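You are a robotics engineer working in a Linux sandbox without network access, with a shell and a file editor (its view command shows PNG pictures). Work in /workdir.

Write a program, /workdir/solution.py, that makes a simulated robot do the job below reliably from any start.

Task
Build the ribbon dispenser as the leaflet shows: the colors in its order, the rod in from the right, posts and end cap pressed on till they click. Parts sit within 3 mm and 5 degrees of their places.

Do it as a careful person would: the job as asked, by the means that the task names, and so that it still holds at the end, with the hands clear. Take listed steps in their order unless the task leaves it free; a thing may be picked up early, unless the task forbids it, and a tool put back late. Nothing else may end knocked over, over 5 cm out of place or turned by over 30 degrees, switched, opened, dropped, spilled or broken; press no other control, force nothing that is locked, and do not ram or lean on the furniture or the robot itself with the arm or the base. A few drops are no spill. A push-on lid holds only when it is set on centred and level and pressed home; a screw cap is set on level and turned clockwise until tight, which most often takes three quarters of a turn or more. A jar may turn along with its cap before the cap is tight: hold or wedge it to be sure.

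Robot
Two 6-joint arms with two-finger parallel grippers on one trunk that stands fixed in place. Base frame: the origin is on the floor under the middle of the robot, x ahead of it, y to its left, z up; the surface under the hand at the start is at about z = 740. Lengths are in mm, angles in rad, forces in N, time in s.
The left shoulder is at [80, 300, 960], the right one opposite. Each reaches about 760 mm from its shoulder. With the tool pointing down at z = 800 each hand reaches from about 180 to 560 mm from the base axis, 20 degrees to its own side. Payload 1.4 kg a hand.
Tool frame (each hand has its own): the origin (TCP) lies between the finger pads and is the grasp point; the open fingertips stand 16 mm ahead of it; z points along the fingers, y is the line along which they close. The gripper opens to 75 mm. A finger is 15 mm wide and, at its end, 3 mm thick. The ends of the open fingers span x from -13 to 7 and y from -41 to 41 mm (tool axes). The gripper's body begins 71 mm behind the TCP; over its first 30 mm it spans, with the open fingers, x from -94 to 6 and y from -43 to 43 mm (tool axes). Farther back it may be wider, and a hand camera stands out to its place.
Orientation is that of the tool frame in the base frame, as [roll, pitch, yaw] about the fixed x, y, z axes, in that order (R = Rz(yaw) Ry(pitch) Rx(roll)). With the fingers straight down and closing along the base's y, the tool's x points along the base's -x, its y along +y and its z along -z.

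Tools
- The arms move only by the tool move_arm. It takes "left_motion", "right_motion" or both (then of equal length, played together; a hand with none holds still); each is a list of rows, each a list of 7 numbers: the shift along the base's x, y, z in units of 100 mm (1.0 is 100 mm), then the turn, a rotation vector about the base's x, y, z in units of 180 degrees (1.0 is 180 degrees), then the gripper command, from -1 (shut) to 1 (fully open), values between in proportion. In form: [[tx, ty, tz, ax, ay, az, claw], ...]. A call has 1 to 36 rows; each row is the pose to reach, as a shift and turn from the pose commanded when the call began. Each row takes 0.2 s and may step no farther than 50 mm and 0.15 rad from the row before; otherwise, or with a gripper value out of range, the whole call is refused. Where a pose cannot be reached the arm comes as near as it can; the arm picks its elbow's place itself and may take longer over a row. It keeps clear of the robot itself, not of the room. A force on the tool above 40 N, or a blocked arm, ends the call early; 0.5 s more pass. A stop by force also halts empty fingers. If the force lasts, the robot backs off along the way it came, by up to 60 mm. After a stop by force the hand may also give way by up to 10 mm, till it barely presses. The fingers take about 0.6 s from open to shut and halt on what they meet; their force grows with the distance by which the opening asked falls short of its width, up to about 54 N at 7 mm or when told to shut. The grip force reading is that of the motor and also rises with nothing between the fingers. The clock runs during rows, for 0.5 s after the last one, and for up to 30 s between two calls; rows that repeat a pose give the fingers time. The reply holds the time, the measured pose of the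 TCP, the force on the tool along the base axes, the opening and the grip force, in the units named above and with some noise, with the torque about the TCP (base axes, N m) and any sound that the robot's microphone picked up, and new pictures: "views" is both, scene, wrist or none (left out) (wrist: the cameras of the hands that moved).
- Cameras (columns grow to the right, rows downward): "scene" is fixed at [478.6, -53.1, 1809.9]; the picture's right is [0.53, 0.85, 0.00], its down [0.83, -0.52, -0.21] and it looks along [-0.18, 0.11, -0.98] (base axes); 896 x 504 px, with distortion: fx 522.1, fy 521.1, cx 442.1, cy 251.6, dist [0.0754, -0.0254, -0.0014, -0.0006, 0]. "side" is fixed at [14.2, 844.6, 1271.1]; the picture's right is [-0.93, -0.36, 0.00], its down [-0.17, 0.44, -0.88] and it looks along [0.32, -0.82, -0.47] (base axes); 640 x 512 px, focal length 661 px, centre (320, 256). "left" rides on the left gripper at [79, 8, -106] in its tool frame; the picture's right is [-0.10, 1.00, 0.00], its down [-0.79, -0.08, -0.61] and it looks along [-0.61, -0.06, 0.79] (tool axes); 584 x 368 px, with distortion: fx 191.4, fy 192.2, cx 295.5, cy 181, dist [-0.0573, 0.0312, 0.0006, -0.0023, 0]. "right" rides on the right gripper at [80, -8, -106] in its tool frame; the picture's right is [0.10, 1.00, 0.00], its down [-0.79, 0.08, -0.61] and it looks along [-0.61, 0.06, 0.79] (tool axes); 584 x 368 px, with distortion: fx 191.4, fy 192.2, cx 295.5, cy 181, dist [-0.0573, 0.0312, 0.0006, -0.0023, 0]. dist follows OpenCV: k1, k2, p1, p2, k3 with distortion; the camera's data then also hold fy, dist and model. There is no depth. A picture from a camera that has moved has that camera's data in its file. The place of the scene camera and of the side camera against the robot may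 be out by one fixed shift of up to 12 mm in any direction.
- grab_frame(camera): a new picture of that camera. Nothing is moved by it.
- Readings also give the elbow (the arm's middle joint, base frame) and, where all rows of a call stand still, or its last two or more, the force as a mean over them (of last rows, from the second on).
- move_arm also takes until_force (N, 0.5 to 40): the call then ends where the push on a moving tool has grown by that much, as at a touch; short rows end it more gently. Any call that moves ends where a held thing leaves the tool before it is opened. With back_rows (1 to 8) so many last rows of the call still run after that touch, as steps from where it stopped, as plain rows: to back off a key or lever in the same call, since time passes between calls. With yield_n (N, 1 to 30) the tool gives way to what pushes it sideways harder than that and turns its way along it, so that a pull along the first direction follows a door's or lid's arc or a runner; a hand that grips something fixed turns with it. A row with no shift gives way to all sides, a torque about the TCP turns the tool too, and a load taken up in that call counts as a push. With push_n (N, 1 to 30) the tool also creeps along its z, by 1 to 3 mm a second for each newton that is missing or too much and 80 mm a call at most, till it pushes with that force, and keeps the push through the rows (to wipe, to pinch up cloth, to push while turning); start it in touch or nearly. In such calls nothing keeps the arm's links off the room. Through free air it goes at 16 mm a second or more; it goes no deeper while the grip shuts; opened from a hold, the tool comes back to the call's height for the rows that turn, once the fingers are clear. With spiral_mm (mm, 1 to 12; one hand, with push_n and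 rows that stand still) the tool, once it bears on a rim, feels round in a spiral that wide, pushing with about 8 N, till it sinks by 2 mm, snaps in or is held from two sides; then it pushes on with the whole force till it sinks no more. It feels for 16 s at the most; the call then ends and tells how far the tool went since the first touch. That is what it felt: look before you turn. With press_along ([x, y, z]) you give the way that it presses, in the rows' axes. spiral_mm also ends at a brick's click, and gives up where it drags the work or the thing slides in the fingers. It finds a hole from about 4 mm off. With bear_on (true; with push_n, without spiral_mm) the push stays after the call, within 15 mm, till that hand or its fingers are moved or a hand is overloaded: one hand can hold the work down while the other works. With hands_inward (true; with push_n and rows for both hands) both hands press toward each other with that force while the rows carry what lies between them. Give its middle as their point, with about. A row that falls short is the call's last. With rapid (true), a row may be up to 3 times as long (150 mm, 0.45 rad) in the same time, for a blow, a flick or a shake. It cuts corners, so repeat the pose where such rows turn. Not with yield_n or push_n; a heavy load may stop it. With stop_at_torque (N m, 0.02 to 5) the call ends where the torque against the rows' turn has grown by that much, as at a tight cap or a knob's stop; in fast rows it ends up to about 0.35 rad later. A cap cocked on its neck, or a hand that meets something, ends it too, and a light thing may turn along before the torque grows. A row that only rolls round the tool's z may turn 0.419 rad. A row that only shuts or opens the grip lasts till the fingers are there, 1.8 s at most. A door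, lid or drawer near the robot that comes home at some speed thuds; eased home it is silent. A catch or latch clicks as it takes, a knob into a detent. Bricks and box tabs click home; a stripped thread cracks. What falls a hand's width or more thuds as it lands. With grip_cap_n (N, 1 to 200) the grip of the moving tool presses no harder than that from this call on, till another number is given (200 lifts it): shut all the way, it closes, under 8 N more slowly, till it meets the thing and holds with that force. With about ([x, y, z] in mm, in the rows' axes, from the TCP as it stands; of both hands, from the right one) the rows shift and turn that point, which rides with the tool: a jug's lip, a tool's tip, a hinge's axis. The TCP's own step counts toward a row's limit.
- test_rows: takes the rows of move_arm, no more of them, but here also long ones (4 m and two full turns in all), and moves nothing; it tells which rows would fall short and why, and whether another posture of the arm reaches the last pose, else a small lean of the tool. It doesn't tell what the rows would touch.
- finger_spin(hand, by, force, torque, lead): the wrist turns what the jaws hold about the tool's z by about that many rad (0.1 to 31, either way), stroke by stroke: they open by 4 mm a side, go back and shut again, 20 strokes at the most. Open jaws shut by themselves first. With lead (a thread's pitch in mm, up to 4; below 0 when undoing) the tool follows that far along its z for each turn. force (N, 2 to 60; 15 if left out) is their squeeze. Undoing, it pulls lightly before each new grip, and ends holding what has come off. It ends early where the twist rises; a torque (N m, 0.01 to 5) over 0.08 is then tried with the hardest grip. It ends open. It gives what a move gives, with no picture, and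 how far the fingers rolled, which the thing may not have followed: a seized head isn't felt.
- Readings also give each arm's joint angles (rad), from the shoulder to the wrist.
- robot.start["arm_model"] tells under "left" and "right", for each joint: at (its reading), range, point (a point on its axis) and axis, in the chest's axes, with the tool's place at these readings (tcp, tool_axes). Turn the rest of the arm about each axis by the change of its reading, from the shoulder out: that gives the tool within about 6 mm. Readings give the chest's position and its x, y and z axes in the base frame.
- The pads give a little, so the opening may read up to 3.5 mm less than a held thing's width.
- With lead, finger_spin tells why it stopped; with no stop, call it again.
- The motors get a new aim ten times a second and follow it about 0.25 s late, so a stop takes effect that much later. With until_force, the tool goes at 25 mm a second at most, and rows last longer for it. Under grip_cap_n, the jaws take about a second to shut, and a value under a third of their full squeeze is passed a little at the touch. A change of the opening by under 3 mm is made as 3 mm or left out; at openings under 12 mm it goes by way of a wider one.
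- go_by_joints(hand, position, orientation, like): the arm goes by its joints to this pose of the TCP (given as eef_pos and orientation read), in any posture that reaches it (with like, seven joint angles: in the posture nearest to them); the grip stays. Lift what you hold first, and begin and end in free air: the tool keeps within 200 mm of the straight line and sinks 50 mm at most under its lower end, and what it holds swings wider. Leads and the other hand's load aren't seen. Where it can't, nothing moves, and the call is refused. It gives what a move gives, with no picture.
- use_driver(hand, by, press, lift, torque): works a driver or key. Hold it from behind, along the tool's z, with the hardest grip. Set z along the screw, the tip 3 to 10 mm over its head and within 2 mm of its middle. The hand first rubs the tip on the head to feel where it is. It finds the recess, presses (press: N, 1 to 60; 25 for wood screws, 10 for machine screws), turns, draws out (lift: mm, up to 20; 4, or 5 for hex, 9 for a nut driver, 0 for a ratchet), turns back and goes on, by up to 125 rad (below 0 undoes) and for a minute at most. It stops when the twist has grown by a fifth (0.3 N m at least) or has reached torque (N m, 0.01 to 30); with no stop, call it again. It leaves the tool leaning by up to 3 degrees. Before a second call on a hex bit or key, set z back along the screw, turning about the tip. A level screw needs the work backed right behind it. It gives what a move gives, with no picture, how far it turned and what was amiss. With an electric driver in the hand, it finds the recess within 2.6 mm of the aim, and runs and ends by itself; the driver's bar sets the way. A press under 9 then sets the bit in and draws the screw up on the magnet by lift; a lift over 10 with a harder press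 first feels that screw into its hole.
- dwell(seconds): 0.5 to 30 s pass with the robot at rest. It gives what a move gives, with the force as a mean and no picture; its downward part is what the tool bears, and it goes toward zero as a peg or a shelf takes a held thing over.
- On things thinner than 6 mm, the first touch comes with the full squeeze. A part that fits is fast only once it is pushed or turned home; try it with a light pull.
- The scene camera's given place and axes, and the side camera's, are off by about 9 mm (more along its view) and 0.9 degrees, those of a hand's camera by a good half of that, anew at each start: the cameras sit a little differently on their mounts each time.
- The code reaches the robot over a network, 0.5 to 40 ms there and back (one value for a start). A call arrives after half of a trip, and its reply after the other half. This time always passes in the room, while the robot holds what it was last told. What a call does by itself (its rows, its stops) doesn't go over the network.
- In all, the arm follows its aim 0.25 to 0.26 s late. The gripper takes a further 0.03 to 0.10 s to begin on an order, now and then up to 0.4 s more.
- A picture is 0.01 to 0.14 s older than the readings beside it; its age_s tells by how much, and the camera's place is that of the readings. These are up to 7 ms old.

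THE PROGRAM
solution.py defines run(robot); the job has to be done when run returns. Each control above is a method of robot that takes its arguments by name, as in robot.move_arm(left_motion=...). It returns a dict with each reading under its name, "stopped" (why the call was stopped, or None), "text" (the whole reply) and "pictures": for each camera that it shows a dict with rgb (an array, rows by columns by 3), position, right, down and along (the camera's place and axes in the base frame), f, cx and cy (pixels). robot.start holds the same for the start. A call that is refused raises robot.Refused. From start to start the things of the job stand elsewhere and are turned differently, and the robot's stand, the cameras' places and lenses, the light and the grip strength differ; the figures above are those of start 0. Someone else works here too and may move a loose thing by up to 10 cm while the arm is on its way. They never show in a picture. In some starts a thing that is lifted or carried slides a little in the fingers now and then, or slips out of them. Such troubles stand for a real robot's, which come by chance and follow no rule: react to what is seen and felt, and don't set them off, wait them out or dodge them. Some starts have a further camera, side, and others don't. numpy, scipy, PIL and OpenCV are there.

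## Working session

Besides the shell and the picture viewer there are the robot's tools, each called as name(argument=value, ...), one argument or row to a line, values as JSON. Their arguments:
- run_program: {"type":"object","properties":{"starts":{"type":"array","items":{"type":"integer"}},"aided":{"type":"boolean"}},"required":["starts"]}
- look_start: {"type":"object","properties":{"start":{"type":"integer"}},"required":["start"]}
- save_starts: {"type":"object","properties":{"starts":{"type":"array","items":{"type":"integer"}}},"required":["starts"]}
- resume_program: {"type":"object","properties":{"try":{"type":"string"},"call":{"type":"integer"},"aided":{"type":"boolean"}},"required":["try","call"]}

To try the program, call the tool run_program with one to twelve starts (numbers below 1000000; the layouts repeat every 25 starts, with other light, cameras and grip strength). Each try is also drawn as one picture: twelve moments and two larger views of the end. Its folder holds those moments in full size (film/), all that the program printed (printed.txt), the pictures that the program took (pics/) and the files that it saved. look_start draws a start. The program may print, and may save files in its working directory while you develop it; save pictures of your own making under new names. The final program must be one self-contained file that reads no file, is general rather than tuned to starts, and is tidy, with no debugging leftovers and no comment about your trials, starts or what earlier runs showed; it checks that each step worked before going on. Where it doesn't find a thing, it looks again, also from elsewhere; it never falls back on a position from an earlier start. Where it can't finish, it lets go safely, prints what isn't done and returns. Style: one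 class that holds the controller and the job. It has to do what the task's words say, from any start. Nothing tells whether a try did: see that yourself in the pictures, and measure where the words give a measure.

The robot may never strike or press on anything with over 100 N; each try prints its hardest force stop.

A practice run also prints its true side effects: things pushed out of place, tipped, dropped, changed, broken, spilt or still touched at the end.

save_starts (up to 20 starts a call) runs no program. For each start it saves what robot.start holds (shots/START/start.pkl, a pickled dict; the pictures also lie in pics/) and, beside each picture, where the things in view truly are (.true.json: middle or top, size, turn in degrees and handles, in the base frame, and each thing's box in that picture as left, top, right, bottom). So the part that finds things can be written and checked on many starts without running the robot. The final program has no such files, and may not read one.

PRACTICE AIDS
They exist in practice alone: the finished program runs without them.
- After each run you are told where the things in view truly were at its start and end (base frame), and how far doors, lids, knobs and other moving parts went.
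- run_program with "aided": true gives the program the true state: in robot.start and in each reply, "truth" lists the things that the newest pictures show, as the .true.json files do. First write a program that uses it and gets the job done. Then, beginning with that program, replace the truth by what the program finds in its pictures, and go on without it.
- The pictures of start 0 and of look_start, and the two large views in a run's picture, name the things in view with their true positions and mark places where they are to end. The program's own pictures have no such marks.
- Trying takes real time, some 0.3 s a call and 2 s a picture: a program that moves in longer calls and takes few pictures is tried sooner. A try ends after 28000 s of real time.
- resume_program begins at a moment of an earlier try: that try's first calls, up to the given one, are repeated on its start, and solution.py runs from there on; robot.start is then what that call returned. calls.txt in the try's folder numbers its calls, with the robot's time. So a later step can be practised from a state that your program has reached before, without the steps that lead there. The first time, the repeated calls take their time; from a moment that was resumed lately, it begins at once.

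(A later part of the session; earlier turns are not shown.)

```bash
cd /workdir && cat src/c_view.py src/c_wfind.py
```

```text
# ---------------------------------------------------------------- pictures

class Picture:
    """One picture with its lens, its camera and the hands that may show in it. `pose` is the camera's frame as the robot gave it."""

    def __init__(self, data, camera=None, hands=()):
        self.rgb, self.camera, self.hands = np.asarray(data["rgb"], np.float32), camera, list(hands)
        self.focal = np.array([data["f"], data.get("fy", data["f"])], float)
        self.centre = np.array([data["cx"], data["cy"]], float) - 0.5
        self.lens = np.array(data.get("dist", np.zeros(5)), float)
        self.size, self.tint = np.array(self.rgb.shape[1::-1]), None
        self.pose = frame(data["position"], squared(np.array([data["right"], data["down"], data["along"]]).T))
        corners = self.rays(np.array([(0, 0), (1, 0), (0, 1), (1, 1)]) * self.size)
        self.field = (corners[:, :2] / corners[:, 2:]).max(0), (corners[:, :2] / corners[:, 2:]).min(0)

    def freeze(self):
        """Keep the camera and the hands where they are now, so that the picture stays of use when the arms move on."""
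        self.camera, *self.hands = (Body(body.name, body.solids, body.pose) for body in [self.camera] + self.hands)
        return self

    def bend(self, xy):
        k1, k2, p1, p2, k3 = self.lens
        x, y = xy[..., 0], xy[..., 1]
        r = x * x + y * y
        g = 1 + r * (k1 + r * (k2 + r * k3))
        return np.stack([x * g + 2 * p1 * x * y + p2 * (r + 2 * x * x), y * g + p1 * (r + 2 * y * y) + 2 * p2 * x * y], -1)

    def pixels(self, Q):
        """Pixels of points in the camera's frame; those out of its field are held near its rim."""
        xy = Q[..., :2] / np.maximum(Q[..., 2:], 1e-3)
        return self.bend(np.clip(xy, 1.25 * self.field[1], 1.25 * self.field[0])) * self.focal + self.centre

    def rays(self, uv):
        """Unit rays through pixels, in the camera's frame."""
        aim = (np.asarray(uv, float) - self.centre) / self.focal
        xy = aim.copy()
        for _ in range(12):
            xy += 0.7 * (aim - self.bend(xy))
        return unit(np.concatenate([xy, np.ones_like(xy[..., :1])], -1))

    def project(self, points):
        """Pixels of points in the room."""
        return self.pixels(apply(inv(self.camera.pose), points))

    def trace(self, uv, bodies):
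        """What shows at some pixels: their rays in the room's axes, and all that `cast` tells."""
        rays = self.rays(uv) @ self.camera.pose[:3, :3].T
        return rays, *cast(bodies, self.camera.place, rays)

    def extent(self, part):
        """A measure of how large a part shows."""
        points = apply(part.pose, part.points)
        return np.sum(self.inside(self.project(points)) / np.linalg.norm(points - self.camera.place, axis=1))

    def inside(self, uv, margin=2):
        return np.all((uv >= margin) & (uv <= self.size - 1 - margin), -1)

    def read(self, uv, image=None):
        """Colours at an array (n, m, 2) of pixels."""
        return cv2.remap(self.rgb if image is None else image, uv.astype(np.float32), None, cv2.INTER_LINEAR,
                         borderMode=cv2.BORDER_REPLICATE)


class Body:
    """A thing, a hand or a camera. `local` is its frame in that of its parent; `glare` is by how much reflections shift its edges."""

    def __init__(self, name, solids=(), local=None, parent=None):
        self.name, self.solids, self.parent = name, list(solids), parent
        self.local = np.eye(4) if local is None else local
        self.state, self.lost, self.glare, self.plate = None, False, 0.0, False

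    @property
    def pose(self):
        return self.local if self.parent is None else self.parent.pose @ self.local

    @property
    def place(self):
        return self.pose[:3, 3]

    def line(self):
        """The body and those that it rides on."""
        return [self] + ([] if self.parent is None else self.parent.line())

    def twists(self):
        """How each of the body's own unknowns moves it, as columns of twists about the origin."""
        return adjoint(self.pose)

    def correct(self, d):
        self.local = self.local @ nudge(d)


def cast(bodies, eye, rays):
    """What rays from one point meet first: distance, index of the body, material and the face's upward part."""
    with np.errstate(divide="ignore"):
        depth = np.where(rays[:, 2] < 0, (TABLE - eye[2]) / rays[:, 2], np.inf)
    owner = np.full(len(rays), -1)
    material = np.where(np.isfinite(depth), MATERIAL["table"], MATERIAL["unknown"])
    upward = np.ones(len(rays))
    for index, body in enumerate(bodies):
        M = body.pose
        start, local = M[:3, :3].T @ (eye - M[:3, 3]), rays @ M[:3, :3]
        for solid in body.solids:
            to = solid.middle - start
            spare = to @ to - solid.radius ** 2
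            near = np.flatnonzero(local @ to > np.sqrt(spare)) if spare > 0 else np.arange(len(rays))
            room = solid.offsets - solid.normals @ start
            front = np.flatnonzero(room < 0)
            if not len(near) or not len(front):
                continue
            slope = local[near] @ solid.normals.T
            enter = room[front] / np.minimum(slope[:, front], -1e-9)
            face, t = enter.argmax(1), enter.max(1)
            hit = (t < depth[near]) & np.all(slope * t[:, None] <= room + 1e-4, 1)
            where = near[hit]
            depth[where], owner[where], material[where] = t[hit], index, solid.material
            upward[where] = solid.normals[front[face[hit]]] @ M[2, :3]
    return depth, owner, material, upward


def expected_tint(material, upward):
    """Mean and spread of the colour of faces; those that look sideways get less light."""
    tint, spread = TINT[material].copy(), TINT_SPREAD[material].copy()
    aside = np.clip(1 - upward, 0, 1.2)
    tint[:, 0] -= 0.5 * aside ** 1.3
    spread = np.hypot(spread, aside[:, None] * (0.2, 0.03, 0.04))
    return tint, spread


class Edges:
    """Points on the edges of bodies as a camera should see them, with the change of colour across each.

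    Where the colours on the two sides are much alike, the edge is `vague`: any step in brightness will do.
    """

    def __init__(self, picture, bodies, scene, spacing=3.0):
        self.picture = picture
        to_eye = inv(picture.camera.pose)
        found = [self.outline(k, solid, to_eye @ body.pose, spacing) for k, body in enumerate(bodies) for solid in body.solids if solid.trust > 0]
        self.body, self.trust, self.girth, self.point, self.pixel, self.normal, far = (np.concatenate(part) for part in zip(*found))
        across = np.concatenate([self.pixel + s * self.normal for s in (0, -1.3, 1.3)])
        depth, owner, material, upward = (a.reshape(3, -1) for a in picture.trace(across, scene)[1:])
        (tint_a, spread_a), (tint_b, spread_b) = (expected_tint(material[s], upward[s]) for s in (1, 2))
        step, variance = tint_b - tint_a, spread_a ** 2 + spread_b ** 2 + 0.015 ** 2
        contrast = np.sqrt(np.sum(step ** 2 / variance, 1))
        own, streak = np.array([scene.index(b) for b in bodies])[self.body], self.girth > 0
        self.girth *= picture.focal[0] / far
        self.vague, self.outward = (contrast < 2.5) | streak, ((owner[1] == own).astype(float) - (owner[2] == own)) * ~streak
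        self.filter = np.where(self.vague[:, None], (2.0, 3.3, 1.4), (step / variance) @ TO_TINT / np.maximum(contrast, 1)[:, None] ** 2)
        self.trust *= np.where(streak, 1, np.clip(contrast / 4, 0.3, 1))
        clear = np.all((owner[1:] == own) | (depth[1:] > far - 3 - 0.03 * far), 0) & np.any(owner[1:] == own, 0) & (depth[0] > far - 0.6)
        marked = np.all(material[1:] != MATERIAL["unknown"], 0) & ((contrast > 1.3) | (material[1] != material[2]))
        self.keep(np.where(streak, owner[0] == own, clear & marked))

    def outline(self, k, solid, M, spacing):
        """Evenly spaced points on the outline and the creases of one solid, or on its core; its frame in the camera is M."""
        front = solid.normals @ inv(M)[:3, 3] > solid.offsets
        a, b = front[solid.face_a], front[solid.face_b]
        ends = solid.core if solid.girth else solid.ends[(a != b) | (a & b & solid.sharp)]
        cuts = np.ceil(np.linalg.norm(ends[:, 1] - ends[:, 0], axis=1) / 8).astype(int)
        edge = np.repeat(np.arange(len(ends)), cuts)
        step = (ends[edge, 1] - ends[edge, 0]) / cuts[edge, None]
        begin = ends[edge, 0] + step * (np.arange(len(edge)) - (np.cumsum(cuts) - cuts)[edge])[:, None]
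        near, far = (self.picture.pixels(apply(M, P)) for P in (begin, begin + step))
        length = np.linalg.norm(far - near, axis=1) * (self.picture.inside(near) | self.picture.inside(far))
        total = np.cumsum(length)
        marks = np.arange(spacing / 2, total[-1] if len(total) else 0, spacing)
        at = np.searchsorted(total, marks)
        point = begin[at] + step[at] * (1 - (total[at] - marks) / length[at])[:, None]
        seen = apply(M, point)
        pixel = self.picture.pixels(seen)
        along = unit(self.picture.pixels(apply(M, point + 0.02 * step[at])) - pixel)
        good = self.picture.inside(pixel, 4) & (seen[:, 2] > 15)
        n = good.sum()
        return (np.full(n, k), np.full(n, float(solid.trust)), np.full(n, solid.girth), point[good], pixel[good],
                along[good] @ np.array([[0, 1.0], [-1, 0]]), np.linalg.norm(seen[good], axis=1))

    def keep(self, which):
        for name, value in list(vars(self).items()):
            if isinstance(value, np.ndarray):
                setattr(self, name, value[which])

    def search(self, reach, count=4):
        """The best steps of the right colour, or streaks, within `reach` pixels of each point: their offsets and worth."""
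        end = np.ceil(reach + self.girth.max()) + 2
        s = np.arange(-end, end + 0.1, 0.5)
        line = self.pixel[:, None] + s[None, :, None] * self.normal[:, None]
        along = self.normal[:, None, ::-1] * (1, -1)
        colour = sum(self.picture.read(line + t * along) for t in (-1, 0, 1)) / 3 + 6
        s, mean = s[3:-3], (colour[:, 6:] + colour[:, :-6]) / 2
        wide = np.einsum("nsc,nc->ns", np.log(colour[:, 6:] / colour[:, :-6]), self.filter)
        slopes = np.array([np.einsum("nsc,nc->ns", (colour[:, 4 + i:len(s) + 4 + i] - colour[:, 2 + i:len(s) + 2 + i]) / mean, self.filter)
                           for i in (-1, 0, 1)])
        sign = np.where(self.vague[:, None], np.sign(slopes[1]), 1)
        response, strength = slopes * sign, np.minimum(wide * sign, 2.5 * slopes[1] * sign)
        if (streak := self.girth > 0).any():
            window = np.maximum(1 - ((s[:, None] - s) / (self.girth[streak, None, None] + 1.5)) ** 2, 0)
            rise, fall = (np.einsum("nij,nj->ni", window, np.maximum(k * slopes[1, streak] - 0.1, 0)) for k in (1, -1))
            strength[streak] = 0.5 * rise * fall / (rise + fall + 1e-6)
            response[:, streak] = [np.roll(strength[streak], k, 1) for k in (1, 0, -1)]
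        before, here, after = response
        peak = (here > before) & (here >= after) & self.picture.inside(line[:, 3:-3], 1)
        strength = np.where(peak, np.clip(strength, 0, 1), 0)
        fine = 0.25 * (before - after) / np.minimum(before - 2 * here + after, -1e-9)
        order = np.argsort(-strength * np.exp(-0.5 * (s / (2 * reach)) ** 2), 1)[:, :count]
        self.offset = np.take_along_axis(s + np.clip(fine, -0.25, 0.25), order, 1)
        self.worth = np.clip((np.take_along_axis(strength, order, 1) - 0.1 - 0.1 * self.vague[:, None]) / 0.45, 0, 1)

    def match(self, moved, width):
        """For points moved along their normals: the offset of the step that suits each best, and how well (0 to 1)."""
        suit = self.worth * np.exp(-0.5 * ((self.offset - moved[:, None]) / width) ** 2)
        best = suit.argmax(1)[:, None]
        return np.take_along_axis(self.offset, best, 1)[:, 0], np.take_along_axis(suit, best, 1)[:, 0]


# ---------------------------------------------------------------- finding things by their colour

def tints(picture, scene):
    """A picture's log colours against those of the table in it."""
    if picture.tint is not None:
        return picture.tint
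    logs = np.log(cv2.GaussianBlur(picture.rgb, (0, 0), 0.7) + 6) @ TO_TINT.T.astype(np.float32)
    uv = grid(*(np.arange(4, n - 4, 9) for n in picture.size)).astype(int)
    rays, depth, owner, _, _ = picture.trace(uv, scene)
    x, y, _ = (picture.camera.place + rays * np.minimum(depth, 1e4)[:, None]).T
    bare = (owner < 0) & (x > 250) & (x < 800) & (np.abs(y) < 560)
    sample = logs[uv[:, 1], uv[:, 0]][bare if bare.sum() > 20 else slice(None)][:1500]
    kin = np.exp(-0.5 * np.sum(((sample[:, None] - sample) / (0.25, 0.035, 0.035)) ** 2, 2))
    kin = kin[np.argmax(kin.sum(1) * np.exp(sample[:, 0]))]
    picture.tint = logs - kin @ sample / kin.sum()
    return picture.tint


def unlikeness(tint, material, upward=0.7):
    """The squared distance of colours from that of a material, in spreads that allow for shade and cast."""
    mean, spread = expected_tint(np.atleast_1d(material), np.atleast_1d(upward))
    return np.sum(((tint - mean) / np.hypot(spread, (0.3, 0.035, 0.04))) ** 2, -1)


def colour_gain(picture, part, others):
    """How much better a part accounts for the colours within its outline than what lies behind it, in squares of 3 pixels."""
    uv = picture.project(apply(part.pose, part.points))
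    pitch = max(np.sqrt(np.prod(np.ptp(uv, axis=0)) / 1200), 1.0)
    uv = grid(*(np.arange(low, high + 1, pitch) for low, high in zip(uv.min(0), uv.max(0))))
    uv = uv[picture.inside(uv)]
    if not len(uv):
        return 0.0
    tint = picture.read(uv[None], tints(picture, others))[0]
    _, far, _, *behind = picture.trace(uv, others)
    _, near, owner, *own = picture.trace(uv, [part])
    gain = np.minimum(unlikeness(tint, *behind), 10) - np.minimum(unlikeness(tint, *own), 10)
    return (gain - np.clip(gain, -1.3, 1.3))[(owner == 0) & (near < far)].sum() / 9 * (pitch / 3) ** 2


def coloured(picture, material, scene):
    """The pixels of a material's colour that the scene does not account for."""
    tint = tints(picture, scene)
    misfit = unlikeness(tint, material)
    v, u = np.nonzero(misfit < 7)
    *_, behind, upward = picture.trace(np.c_[u, v], scene)
    mask = np.zeros(misfit.shape, np.uint8)
    mask[v, u] = (misfit[v, u] < unlikeness(tint[v, u], behind, upward) - 2) & (behind != MATERIAL["hand"])
    return cv2.morphologyEx(mask, cv2.MORPH_OPEN, np.ones((2, 2)))


def outlined(picture, scene):
    """The pixels on edges where the scene has a plain face."""
    light = cv2.GaussianBlur(tints(picture, scene)[..., 0], (0, 0), 0.7)
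    slope = np.stack(np.gradient(light)[::-1], -1)
    v, u = np.nonzero(np.linalg.norm([slope, slope - cv2.GaussianBlur(slope, (0, 0), 4)], axis=-1).min(0) > 0.018)
    sides = [np.array(picture.trace(np.c_[u, v] + s * unit(slope[v, u]), scene)[2:]) for s in (-4, 0, 4)]
    mask = np.zeros(light.shape, np.uint8)
    mask[v, u] = np.all(np.ptp(sides, axis=0) < 0.1, 0) & (sides[1][1] < MATERIAL["hand"]) & (sides[1][2] > 0.9)
    return cv2.morphologyEx(mask, cv2.MORPH_OPEN, np.ones((2, 2)))


def patches(picture, material, scene):
    """Patches in which a thing of some material may lie: each one's rays and the height under it."""
    masks = [(coloured(picture, material, scene), 3)]
    if material in (MATERIAL["white"], MATERIAL["steel"]):
        masks.append((outlined(picture, scene), 7))
    for mask, bridge in masks:
        v, u = np.nonzero(mask)
        rays, depth, *_ = picture.trace(np.c_[u, v], scene)
        x, y, z = (picture.camera.place + rays * np.minimum(depth, 1e4)[:, None]).T
        mask[v, u] = (x > 150) & (x < 950) & (np.abs(y) < 780)
        count, labels = cv2.connectedComponents(cv2.dilate(mask, np.ones((bridge, bridge))))
        label = (labels * mask)[v, u]
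        for k in 1 + np.flatnonzero(np.bincount(label, minlength=count)[1:] > 9):
            yield rays[label == k], np.percentile(z[label == k], 30)


def hull(spots):
    return cv2.convexHull(spots.astype(np.float32))


def guesses(picture, part, scene):
    """Frames in which a part would fill the patches of its colour, the likeliest first."""
    outline = np.concatenate([s.points for s in part.solids if s.material == part.solids[0].material])
    start, found = picture.camera.place, []
    for rays, floor in patches(picture, part.solids[0].material, scene):
        for stance in part.stances + (part.leans if part.stray else []):
            level = floor + np.mean(apply(stance, outline)[:, 2])
            spots = (start + rays * (level - start[2]) / rays[:, 2:])[:, :2]
            patch = hull(spots)
            middle, _, angle = cv2.minAreaRect(patch)
            for yaw in angle * DEG + part.bearings(stance):
                M = flat((*middle, floor), yaw)
                sight = apply(M @ stance, outline) - start
                shape = (start + sight * (level - start[2]) / sight[:, 2:])[:, :2]
                size = np.ptp(shape @ M[:2, :2], axis=0)
                low, high = np.percentile(spots @ M[:2, :2], (0.3, 99.7), 0) - np.percentile(shape @ M[:2, :2], (0, 100), 0)
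                if np.all((high - low > -0.65 * size) & (high - low < 1.2 * size + 10)):
                    for d in grid(*[(a, b) if abs(b - a) > 10 + 0.05 * s else ((a + b) / 2,) for a, b, s in zip(low, high, size)]):
                        guess = hull(shape + M[:2, :2] @ d)
                        both = cv2.intersectConvexConvex(guess, patch)[0]
                        found.append((both / (cv2.contourArea(guess) + cv2.contourArea(patch) - both), M @ frame((*d, 0)) @ stance))
    return [M for _, M in sorted(found, key=lambda guess: -guess[0])]


def ribbon_order(picture, scene, places):
    """The ribbon colour at each of four sets of points, or None where the picture leaves a doubt."""
    uv = picture.project(places)
    tint = picture.read(uv, tints(picture, scene))[..., 1:]
    hues = TINT[[MATERIAL[colour] for colour in RIBBONS], 1:]
    strength = np.minimum(np.linalg.norm(tint, axis=-1) / 0.3, 1) * picture.inside(uv)
    votes = np.mean(strength[..., None] * np.exp(8 * (unit(tint) @ unit(hues).T - 1)), 1)
    ranked = sorted((votes[range(4), order].sum(), order) for order in itertools.permutations(range(4)))
    return [RIBBONS[k] for k in ranked[-1][1]] if ranked[-1][0] - ranked[-2][0] > 0.25 else None


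def find_leaflet(picture):
    """The frame in which the leaflet's print matches a picture best, and how well (0 to 1)."""
    best, score = np.array([650.0, 30.0, -np.pi / 2]), 0.0
    scale = picture.focal[0] / np.linalg.norm(picture.camera.place - (*best[:2], TABLE))
    light = np.log(picture.rgb.min(2) + 20)
    dark = np.minimum(cv2.morphologyEx(light, cv2.MORPH_BLACKHAT, np.ones((int(75 * scale) | 1,) * 2)), 0.8)
    dark = np.maximum(dark - cv2.morphologyEx(dark, cv2.MORPH_OPEN, np.ones((int(25 * scale) | 1,) * 2)) / 2, 0)
    for pitch, steps in ((16.0, (15, 22, 6)), (10.0, (3, 3, 3)), (6.0, (3, 3, 3))):
        u, v = grid(spaced(-200, 200, pitch * 1.3), spaced(15, 290, pitch * 1.3)).T
        ink = sum(shade * np.clip(0.5 + np.minimum(u - a, b - u) / pitch, 0, 1) * np.clip(0.5 + np.minimum(v - c, d - v) / pitch, 0, 1)
                  for a, b, c, d, shade in SHEET_PRINT)
        step = np.array([pitch, pitch, pitch / 160]) * (pitch / 16)
        trials = best + grid(*(np.arange(-n, n + 1) for n in steps)) * step
        turned = np.exp(1j * trials[:, 2:]) * (on_sheet(u, v)[:, :2] @ (1, 1j)) + trials[:, :2] @ [[1], [1j]]
        points = np.stack(np.broadcast_arrays(turned.real, turned.imag, TABLE + on_sheet(u, v)[:, 2]), -1)
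        uv = picture.project(points)
        seen, shade = picture.inside(uv), picture.read(uv, cv2.GaussianBlur(dark, (0, 0), 0.4 * pitch * scale))
        count = seen.sum(1, keepdims=True) + 1
        a, b = (seen * (w - np.sum(w * seen, 1, keepdims=True) / count) for w in (ink, shade))
        match = np.sum(a * b, 1) / np.sqrt((np.sum(a * a, 1) + 0.5) * (np.sum(b * b, 1) + 0.5)) * seen.mean(1) ** 0.2
        best, score = trials[match.argmax()], match.max()
    return flat((*best[:2], TABLE), best[2]), score
```

```bash
cd /workdir && cat src/c_wparts.py src/d_belief.py
```

```text
# ---------------------------------------------------------------- the parts

def turned(axis, degrees):
    return frame(R=rot(axis * degrees * DEG))


def grips(point, across, width, depths, angles=range(0, 360, 10), demerit=0.0, way=-EZ):
    """Ways to hold a part between pads that close along `across`: the tool's frame, the width held and a demerit.

    `point` lies that deep between the fingers, which come along `way` and turn about `across` by the angles.
    """
    down = frame(point, np.c_[np.cross(across, way), across, way])
    return [(down @ turned(EY, angle) @ frame((0, 0, -depth)), width, demerit + 0.25 * k)
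            for k, depth in enumerate(depths) for angle in angles]


class Part(Body):
    """A loose thing: how it can lie, which turns leave it looking the same, and how it can be held.

    Let go at up to `rock` degrees from a stance, it falls into that stance.
    One that is `stray` has fallen and may lie anyhow, such as in one of its `leans`. The turns in `mimics` change its look but little.
    """

    def __init__(self, name, solids, stances=(np.eye(4),), axis=None, flips=(), holds=(), rock=0, glare=0.0, leans=(), mimics=()):
        super().__init__(name, solids)
        self.axis, self.glare, self.lost, self.sure, self.stray = axis, glare, True, False, False
        self.doubted, self.refuted, self.mimics = np.zeros(3), [], mimics
        self.level = len(stances) == 1 and axis is None
        points = np.concatenate([np.linspace(*edge, 2 + int(np.linalg.norm(edge[1] - edge[0]) / 8)) for s in solids for edge in s.ends])
        self.points = points[np.unique(np.round(points / 3), axis=0, return_index=True)[1]]
        self.plate = np.ptp(points[:, 0]) < 0.2 * np.ptp(points[:, 1:], axis=0).min()
        self.stances, self.leans = ([self.grounded(M) for M in frames] for frames in (stances, leans))
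        self.steady = [M for M in self.stances if (size := np.ptp(apply(M, points), axis=0))[2] < 3 * size.min()]
        self.flips = [np.eye(4)] + [turned(flip, 180) for flip in flips]
        spins = [np.eye(4)] if axis is None else [turned(axis, angle) for angle in range(0, 360, 10)]
        self.turns = np.array([flip @ spin for flip in self.flips for spin in spins])
        self.grips, self.widths, self.demerits = (np.array([hold[k] for hold in holds]) for k in range(3))
        if holds:
            apart = np.arccos(np.clip(self.grips[:, :3, 2] @ self.grips[:, :3, 2].T, -1, 1)) / DEG
            alike = (self.demerits[:, None] == self.demerits) & (apart < rock + 1)
            self.askew = np.where(alike, 0.6 * (apart / 10) ** 2, np.inf)

    def grounded(self, M):
        """A frame, shifted up or down until the part's lowest point is at height zero."""
        return shifted(M, -EZ * min(apply(M, solid.points)[:, 2].min() for solid in self.solids))

    def bearings(self, stance):
        """The turns about the vertical that make a difference to a stance."""
        up = stance[2, :3]
        if self.axis is not None and abs(up @ self.axis) > 0.99:
            return np.zeros(1)
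        return np.arange(0, 180 if any(up @ flip[:3, :3] @ up > 0.99 for flip in self.flips[1:]) else 360, 30) * DEG

    def nearest(self, goal, M):
        """Of the frames in which the part looks as in `goal`, the one that is nearest to M."""
        options = [goal @ flip for flip in self.flips]
        if self.axis is not None:
            options = [frame(G[:3, 3], turn_onto(M[:3, :3] @ self.axis, G[:3, :3] @ self.axis) @ M[:3, :3]) for G in options]
        return max(options, key=lambda G: np.sum(G[:3, :3] * M[:3, :3]))

    def play(self, shift, turn, pivot=None):
        """The motions of so many mm and degrees in the frame `pivot`, or in the room's axes; a round part has no roll."""
        motions = adjoint(inv(self.pose) @ (frame(self.place) if pivot is None else pivot)) * sigma(shift, turn)
        if self.axis is not None:
            motions[3:] -= np.outer(self.axis, self.axis @ motions[3:])
        return motions


UPRIGHT, SLANTS = np.eye(4), range(-60, 61, 10)


def base():
    """The base is held with a fingertip in each of two slots."""
    return Part("base", base_shape(), holds=[hold for x in BAY_X for across in (EX, -EX) for hold in
                                             grips((x, SLOT_Y, BASE_TOP - 3), across, 35, [12], range(-30, 41, 10))])


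def divider():
    holds = grips((0, 0, 11), EX, 6, [10], SLANTS) + grips((0, 0, 6), EY, 70, [11, 13.5, 14.8], demerit=2)
    for side in (-1, 1):
        holds += grips((0, 18 * side, 11), EX, 6, [10], range(-30, 31, 15), 1.5)
        holds += grips((0, 0, 0), side * EZ, 62, [11, 13.5, 14.8], SLANTS, 2.1, EX)
        for offset in (-19, 19):
            holds += grips((0, offset, 0), side * EZ, 62, [13.5, 14.8], range(-45, 46, 15), 2.7, EX)
        holds += grips((0, 0, -18), EY, 70, [13.5, 14.8], range(-45, 46, 15), 2.8, side * EX)
    for way in (EY, -EY, EZ, -EZ):
        holds += grips(way * (10 - np.array(DIVIDER_HALF)), EX, 6, [10], SLANTS, 3, way)
    spins = [turned(EX, spin) for spin in range(0, 360, 90)]
    leans = [turned(EY, slope) @ spin for slope in (25, 60) for spin in spins]
    return Part("divider", divider_shape(), [UPRIGHT, turned(EY, 90)], None, [EZ], holds, leans=leans, mimics=spins[1:])


def spool(colour):
    return Part(colour + " spool", spool_shape(colour), [UPRIGHT, turned(EY, 90)], EX, [EZ],
                grips((0, 0, 21), EX, 30, [10.5], SLANTS) + grips((0, 0, 0), EY, 56, [7, 11], demerit=2)
                + grips((0, 0, 26), EX, 30, [14], range(-30, 31, 10), 12), 10, leans=[turned(EY, 25), turned(EY, 60)])


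def rod():
    return Part("rod", rod_shape(), [turned(EY, -2.4)], EX, (), [hold for across in (EY, -EY) for hold in grips(
        (99, 0, 0), across, 22, [9, 11, 12.5], SLANTS) + grips((25, 0, 0), across, 6, [10, 12], SLANTS, 1)], glare=0.75)


def cap():
    return Part("end cap", cap_shape(), [UPRIGHT, turned(EY, 90), turned(EY, -90)], EX, (),
                grips((0, 0, 0), EY, 22, [8, 10, 11.5, 13]) + grips((0, 0, 0), EX, 22, [10], [0], 2) + grips((0, 0, 0), -EX, 22, [10], [0], 2),
                20, 0.5, mimics=[turned(EY, 180)])


def post():
    holds = grips((0, 0, -5), EY, 16, [8, 10, 12])
    for side in (-1, 1):
        holds += grips((0, 0, -11), EY, 16, [11.5], range(-40, 41, 10), 1.2, side * EX) + grips((0, 0, 1), EY, 16, [11.5], range(-40, 41, 10), 1.3, side * EX)
        holds += grips((0, 0, 0), side * EZ, 30, [9, 11], [0], 2, EX)
    return Part("post", post_shape(), [UPRIGHT, turned(EY, 90)], EZ, (), holds, 20, 0.3, mimics=[turned(EY, 180)])


def bar():
    holds = grips((0, 0, 0), EY, 18, [8, 11, 13], SLANTS) + grips((30, 0, 0), EY, 18, [11, 13], SLANTS, 1.5)
    return Part("bar", bar_shape(), [UPRIGHT, turned(EX, 90)], None, [EX, EY, EZ], holds + grips((0, 0, 0), EZ, 9, [11], SLANTS, 2.1, EY))


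class Seat:
    """Where a part belongs, in the base's axes, and by how many mm and degrees it can `rattle` there.

    It goes in along `way`, `lift` mm higher than it rests, and enters a hole at each of the `gates`, so many mm from home.
    It is let go `drop` mm from home, or pressed on if it `clicks`.
    """

    def __init__(self, name, parts, place, rattle, way, gates, lift=0.0, drop=0.0, clicks=False, arms=("left", "right")):
        self.name, self.parts, self.local, self.rattle, self.way, self.gates = name, parts, frame(place), rattle, way, gates
        self.lift, self.drop, self.clicks, self.arms = lift, drop, clicks, arms
        self.search, self.halt, self.probe = (0.75, 4, 9 if clicks else 7) if way[2] else (1.3, 7, 7 if clicks else 11)
        self.part, self.clicked, self.presses = None, False, 0

    def holds(self):
        return bool(self.part or self.clicked)

    def before(self, left, aside=0):
        """The part's frame on its way in, `left` mm from home."""
        return shifted(self.local, aside + self.lift * EZ - left * self.way)


# ---------------------------------------------------------------- where things are

FEW_EDGES = 5


class Arm(Body):
    """A hand. Its frame follows from the motors' readings and the arm's faults, which the pictures tell.

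    The faults: six joint offsets, six joint sags per N m, the mount's shift and turn, and a rest in the tool's axes.
    """

    USUAL = np.r_[np.array([0, 5, -1, 8, 0, 0, 0, 0.7, 0.4, 8.7, 15, 0]) / 1000, 0, 0, 0, 0, -0.0142, 0, np.zeros(6)]
    REST = sigma(0.42, 0.09)
    SPREAD = np.r_[np.array([6, 9, 9, 48, 22, 28, 0.01, 0.5, 0.8, 3, 3, 0.01]) / 1000, sigma(1.3, (0.15, 0.25, 0.03)), REST]
    BACKLASH = np.array([2.1, 0.3, 0.1, 0.5, 0.5, 0.6]) / 1000

    def __init__(self, name, side):
        super().__init__(name, palm_shape())
        self.side, self.shoulder = side, frame((60.0, 300.0 * side, 960.0))
        self.fingers = [Body("finger", finger_shape(s), parent=self) for s in (-1, 1)]
        self.camera = Body(name, parent=self)
        self.faults, self.slack = self.USUAL.copy(), np.zeros(6)
        self.q = joints(side, frame((430.0, 320.0 * side, 850.0), TOOL_DOWN))
        middle, points, axes = chain(side, self.q)
        self.levers = np.cross(axes, middle[:3, 3] - points).T
        self.faults[12:15] = middle[:3, 3] - self.tool(self.q)[:3, 3]
        self.local = self.tool(self.q)
        self.usual, self.spread = self.faults.copy(), self.prior()
        self.width, self.opening, self.views = 75.0, 75.0, 0
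        self.held, self.seat, self.grasp, self.mishaps = None, None, 0.0, 0
        self.command, self.heading, self.astray = self.q, np.zeros(6), False
        self.aim, self.load = self.q, np.zeros(6)
        self.droop, self.friction = np.zeros(6), np.array([3, 10, 5, 3, 4, 5]) / 1000

    def prior(self):
        """The faults' covariance: together they leave the TCP nearly right in the middle of the work space."""
        tie = np.eye(24)
        tie[12:15] -= (adjoint(frame(-self.place)) @ self.twists())[:3]
        tie[12:15, 12:15], tie[12:15, 18:] = np.eye(3), 0
        return tie @ np.diag(self.SPREAD ** 2) @ tie.T

    def oddness(self):
        """How unlikely the faults are that the arm is thought to have; about 20 is to be expected."""
        return (self.faults - self.usual) @ np.linalg.solve(self.spread, self.faults - self.usual)

    def bend(self, q):
        """By how much the joints truly differ from the readings q."""
        return self.faults[:6] + self.faults[6:12] * gravity_torques(self.side, q) - self.BACKLASH * self.slack

    def mount(self):
        return self.shoulder @ nudge(self.faults[12:18]) @ inv(self.shoulder)

    def shortfall(self, q):
        """The readings make up for the joints' offsets by a shift that fades as the arm stretches. Gives what is lost of it."""
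        shift, fold = -self.levers @ self.faults[:6], q[..., 2] - ELBOW_STRAIGHT
        swing, lean = q[..., 0], q[..., 1] + fold / 2
        outward = np.sin(lean) * (np.cos(swing) * shift[0] + np.sin(swing) * shift[1]) + np.cos(lean) * shift[2]
        return 1.25 * np.clip(1 - 22 * fold / (np.abs(outward) + 1e-6), 0, 1)[..., None] * shift

    def tool(self, q):
        return shifted(self.mount() @ chain(self.side, q + self.bend(q))[0] @ nudge(self.faults[18:]), -self.shortfall(q))

    def unsagged(self, frames, rounds):
        """The joint readings for one tool frame or an array of them, apart from the joints' sag."""
        frames, lost = inv(self.mount()) @ frames @ inv(nudge(self.faults[18:])), 0
        for _ in range(rounds):
            q = joints(self.side, shifted(frames, lost)) - self.faults[:6]
            lost = self.shortfall(q)
            if not lost.any():
                break
        return q

    def readings_for(self, M):
        """The joint readings at which the tool truly is at M, or as near to it as the limits allow."""
        q = self.unsagged(M, 7)
        return np.clip(q + self.faults[:6] - self.bend(q), JOINT_LOW + (0, 0, 0.4, 0, 0, 0), JOINT_HIGH)

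    def room(self, frames):
        """For an array of tool frames: the angle left to the nearest limit. Below 0 a frame is out of reach."""
        q = self.unsagged(frames, 3)
        return np.minimum(np.minimum(q - JOINT_LOW, JOINT_HIGH - q).min(-1), (q[..., 2] - ELBOW_STRAIGHT - 0.35) / 2)

    def twists(self):
        _, points, axes = chain(self.side, self.q + self.bend(self.q))
        turns = adjoint(self.mount()) @ np.vstack([np.cross(points, axes).T, axes.T])
        return np.hstack([turns, turns * gravity_torques(self.side, self.q), adjoint(self.shoulder), adjoint(self.local)])

    def correct(self, d):
        self.faults += d
        self.local = self.tool(self.q)

    def yielding(self, q, wrench):
        """By how much the command has to lead the joints q for the TCP to give a force (N) and a torque (N m)."""
        M, points, axes = chain(self.side, q)
        torques = np.cross(axes, M[:3, 3] - points) @ wrench[:3] / 1000 + axes @ wrench[3:]
        return torques * (1 / JOINT_STIFFNESS + self.faults[6:12])

    def balls(self, q):
        """The arm at readings q as balls: rows of x, y, z and radius."""
        M, points, axes = chain(self.side, q)
        links = np.concatenate([np.linspace(a, b, 5) for a, b in zip(points[1:4], points[2:5])] + [[points[4] + 55 * axes[4]]])
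        return np.r_[np.c_[links, np.full(len(links), 48.0)], np.c_[apply(M, HAND_BALLS[:, :3]), HAND_BALLS[:, 3]]]

    def set_width(self, width):
        self.width = width
        for finger, s in zip(self.fingers, (-1, 1)):
            finger.local = frame((0, s * width / 2, 0))


class Belief:
    """An extended Kalman filter over the frames of bodies, fed by the edges that pictures show."""

    def __init__(self):
        self.cov, self.bodies = np.zeros((0, 0)), []
        self.random = np.random.default_rng(0)

    def add(self, body, cov):
        n = len(self.cov)
        body.state = slice(n, n + len(cov))
        self.cov = np.pad(self.cov, (0, len(cov)))
        self.cov[n:, n:] = cov
        self.bodies.append(body)

    def put(self, body, pose, parent=None):
        """Forget where the body was: it is now just at `pose`, and rides on `parent`."""
        if body.state is None:
            self.add(body, np.zeros((6, 6)))
        body.parent, body.local = parent, pose if parent is None else inv(parent.pose) @ pose
        self.cov[body.state], self.cov[:, body.state] = 0, 0

    def forget(self, arm):
        """Start afresh on an arm's faults and its camera's mount."""
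        arm.correct(arm.usual - arm.faults)
        self.cov[arm.state], self.cov[:, arm.state] = 0, 0
        self.cov[arm.state, arm.state], arm.views = arm.spread, 0
        self.loosen(arm.camera, sigma((4.5, 4.5, 8), 0.4))

    def loosen(self, body, spread):
        """Add to the doubt about a body's frame: six standard deviations, or a matrix whose columns are such motions."""
        spread = np.diag(spread) if spread.ndim == 1 else spread
        self.cov[body.state, body.state][-6:, -6:] += spread @ spread.T

    def copy(self):
        return self.cov.copy(), [(b, b.parent, b.local, b.faults.copy() if isinstance(b, Arm) else None) for b in self.bodies]

    def restore(self, copy):
        self.cov = copy[0].copy()
        for body, body.parent, body.local, faults in copy[1]:
            if faults is not None:
                body.faults = faults.copy()

    def moved(self, arm, q):
        """An arm has new readings; the part of its error that no fault explains is partly a new one."""
        keep = np.exp(-np.abs(q - arm.q).sum() / 0.6)
        rest = slice(arm.state.stop - 6, arm.state.stop)
        self.cov[rest] *= keep
        self.cov[:, rest] *= keep
        self.loosen(arm, arm.REST * np.sqrt(1 - keep ** 2) * (1 + np.linalg.norm(arm.shortfall(q)) / 3))
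        arm.faults[18:] *= keep
        arm.slack = np.clip(arm.slack + (q - arm.q) / 0.003, -1, 1)
        arm.q = q
        arm.local = arm.tool(q)

    def motion(self, body, against):
        """How the unknowns move a body against another, in the body's axes."""
        T = np.zeros((6, len(self.cov)))
        for sign, end in ((1, body), (-1, against)):
            for link in end.line():
                if link.state is not None:
                    T[:, link.state] += sign * link.twists()
        return adjoint(inv(body.pose)) @ T

    def doubt(self, body, against):
        H = self.motion(body, against)
        return np.sqrt(np.diag(H @ self.cov @ H.T))

    def fuse(self, body, camera, local):
        """Take in that a body's frame in a camera's is `local`, unless that is too unlikely. Gives whether it was taken in."""
        before, total = self.copy(), np.zeros(len(self.cov))
        for _ in range(3):
            H = self.motion(body, camera)
            miss, S = gap(body.pose, camera.pose @ local) + H @ total, H @ self.cov @ H.T + np.diag(sigma(1.5, 0.4) ** 2)
            gain = self.cov @ H.T @ np.linalg.inv(S)
            total += self.correct(gain @ miss - total)
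        if likely := miss @ np.linalg.solve(S, miss) < 25:
            self.cov -= gain @ S @ gain.T
        else:
            self.restore(before)
        return likely

    def correct(self, step):
        for body in self.bodies:
            body.correct(step[body.state])
        return step

    def see(self, picture, bodies, scene, least=0.5, limit=30.0):
        """Fit bodies to a picture, within `limit` pixels. Gives the share of their edges that was found, and how many show.

        A fit with a share below `least` is taken back.
        """
        before, total = None, np.zeros(len(self.cov))
        for _ in range(5):
            edges = Edges(picture, bodies, scene)
            if edges.trust.sum() < FEW_EDGES:
                share = 0.0
                break
            before = before or self.copy()
            J, H, noise = self.linearise(edges, bodies)
            S, mean = H @ self.cov @ H.T + noise, -H @ total
            reach = min(2 + 2.5 * np.sqrt(np.percentile(np.sum(J @ S * J, 1), 80)), limit)
            edges.search(reach)
            z, info, pull, share = self.best_fit(edges, J, S, mean, reach)
            gain = self.cov @ H.T @ np.linalg.inv(np.eye(len(S)) + info @ S)
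            total += self.correct(gain @ (pull - info @ mean) - total)
            shift = np.sqrt(np.mean((J @ z) ** 2))
            if shift < 0.7 and reach < 8:
                break
            limit = min(3 + shift / 3, 7.0, limit)
        if share >= least:
            self.cov -= gain @ info @ (H @ self.cov)
            self.cov = (self.cov + self.cov.T) / 2
        elif before:
            self.restore(before)
        return share, edges.trust.sum()

    def confirm(self, picture, part, scene, slack, least=0.5):
        """As `see`, for a part that may have shifted by `slack` since it was last seen; that takes a share above `least`."""
        before = self.copy()
        near = self.see(picture, [part], scene)
        if near[0] > 0.8 or near[1] < FEW_EDGES:
            return near
        after = self.copy()
        self.restore(before)
        self.loosen(part, slack)
        far = self.see(picture, [part], scene)
        if far[0] > max(0.4 + 0.6 * near[0], least):
            return far
        self.restore(after)
        return near

    def linearise(self, edges, bodies):
        """Per body seven numbers: its motion against the camera, and how much fatter than its shape it looks.

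        J takes them to the edge points' moves, H takes the unknowns to them, and `noise` is what this view adds.
        The rims of a plate that is seen edge-on tell nothing of its motion in its own plane.
        """
        camera, J, H, noise = edges.picture.camera, np.zeros((len(edges.point), 7 * len(bodies))), [], []
        for k, body in enumerate(bodies):
            own, M = edges.body == k, inv(camera.pose) @ body.pose
            point, normal = edges.point[own], edges.normal[own]
            seen = apply(M, point)
            slope = np.stack([np.sum((edges.picture.pixels(seen + 0.01 * M[:3, i]) - edges.pixel[own]) * normal, 1) / 0.01
                              for i in range(3)], 1)
            if body.plate:
                slope[np.abs(unit(slope)[:, 0]) > 0.97, 1:] = 0
            J[own, 7 * k:7 * k + 7] = np.c_[slope, np.cross(point, slope), edges.outward[own]]
            H += [self.motion(body, camera), np.zeros((1, len(self.cov)))]
            blur, size = 0.08 + 0.15 * np.linalg.norm(M[:3, 3]) / edges.picture.focal[0] + body.glare, max(s.radius for s in body.solids)
            depth = np.r_[inv(M)[:3, 3] * body.glare / size, np.zeros(4)]
            noise.append(np.diag([blur] * 3 + [blur / size] * 3 + [0.25]) ** 2 + np.outer(depth, depth))
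        return J, np.vstack(H), block_diag(*noise)

    def best_fit(self, edges, J, S, mean, reach):
        """The likeliest motion z of the bodies, with the information that the edges give and the share of them found."""
        firm, weight = np.linalg.inv(S), edges.trust
        begins, first = [np.zeros(len(S))], reach / 2
        if reach > 7:
            first = max(reach / 5, 1.5)
            draws = self.random.standard_normal((400, len(S))) @ np.linalg.cholesky(S).T
            few = self.random.permutation(len(J))[:120]
            miss = (edges.offset[few] - (draws @ J[few].T)[..., None]) / first
            merit = (edges.worth[few] * np.exp(-0.5 * miss ** 2)).max(2) @ weight[few]
            begins += list(draws[np.argsort(-merit)[:8]])
        fits = []
        for z in begins:
            for width in np.geomspace(first, 0.8, 7):
                offset, suit = edges.match(J @ z, width)
                firmness = weight * suit / (0.75 * width) ** 2
                info, pull = J.T @ (J * firmness[:, None]), J.T @ (firmness * offset)
                z = np.linalg.solve(info + firm, pull + firm @ mean)
            found = edges.match(J @ z, 1.0)[1] @ weight
            fits.append((found - 0.25 * (z - mean) @ firm @ (z - mean), z, info, pull, found / weight.sum()))
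        return max(fits, key=lambda fit: fit[0])[1:]
```

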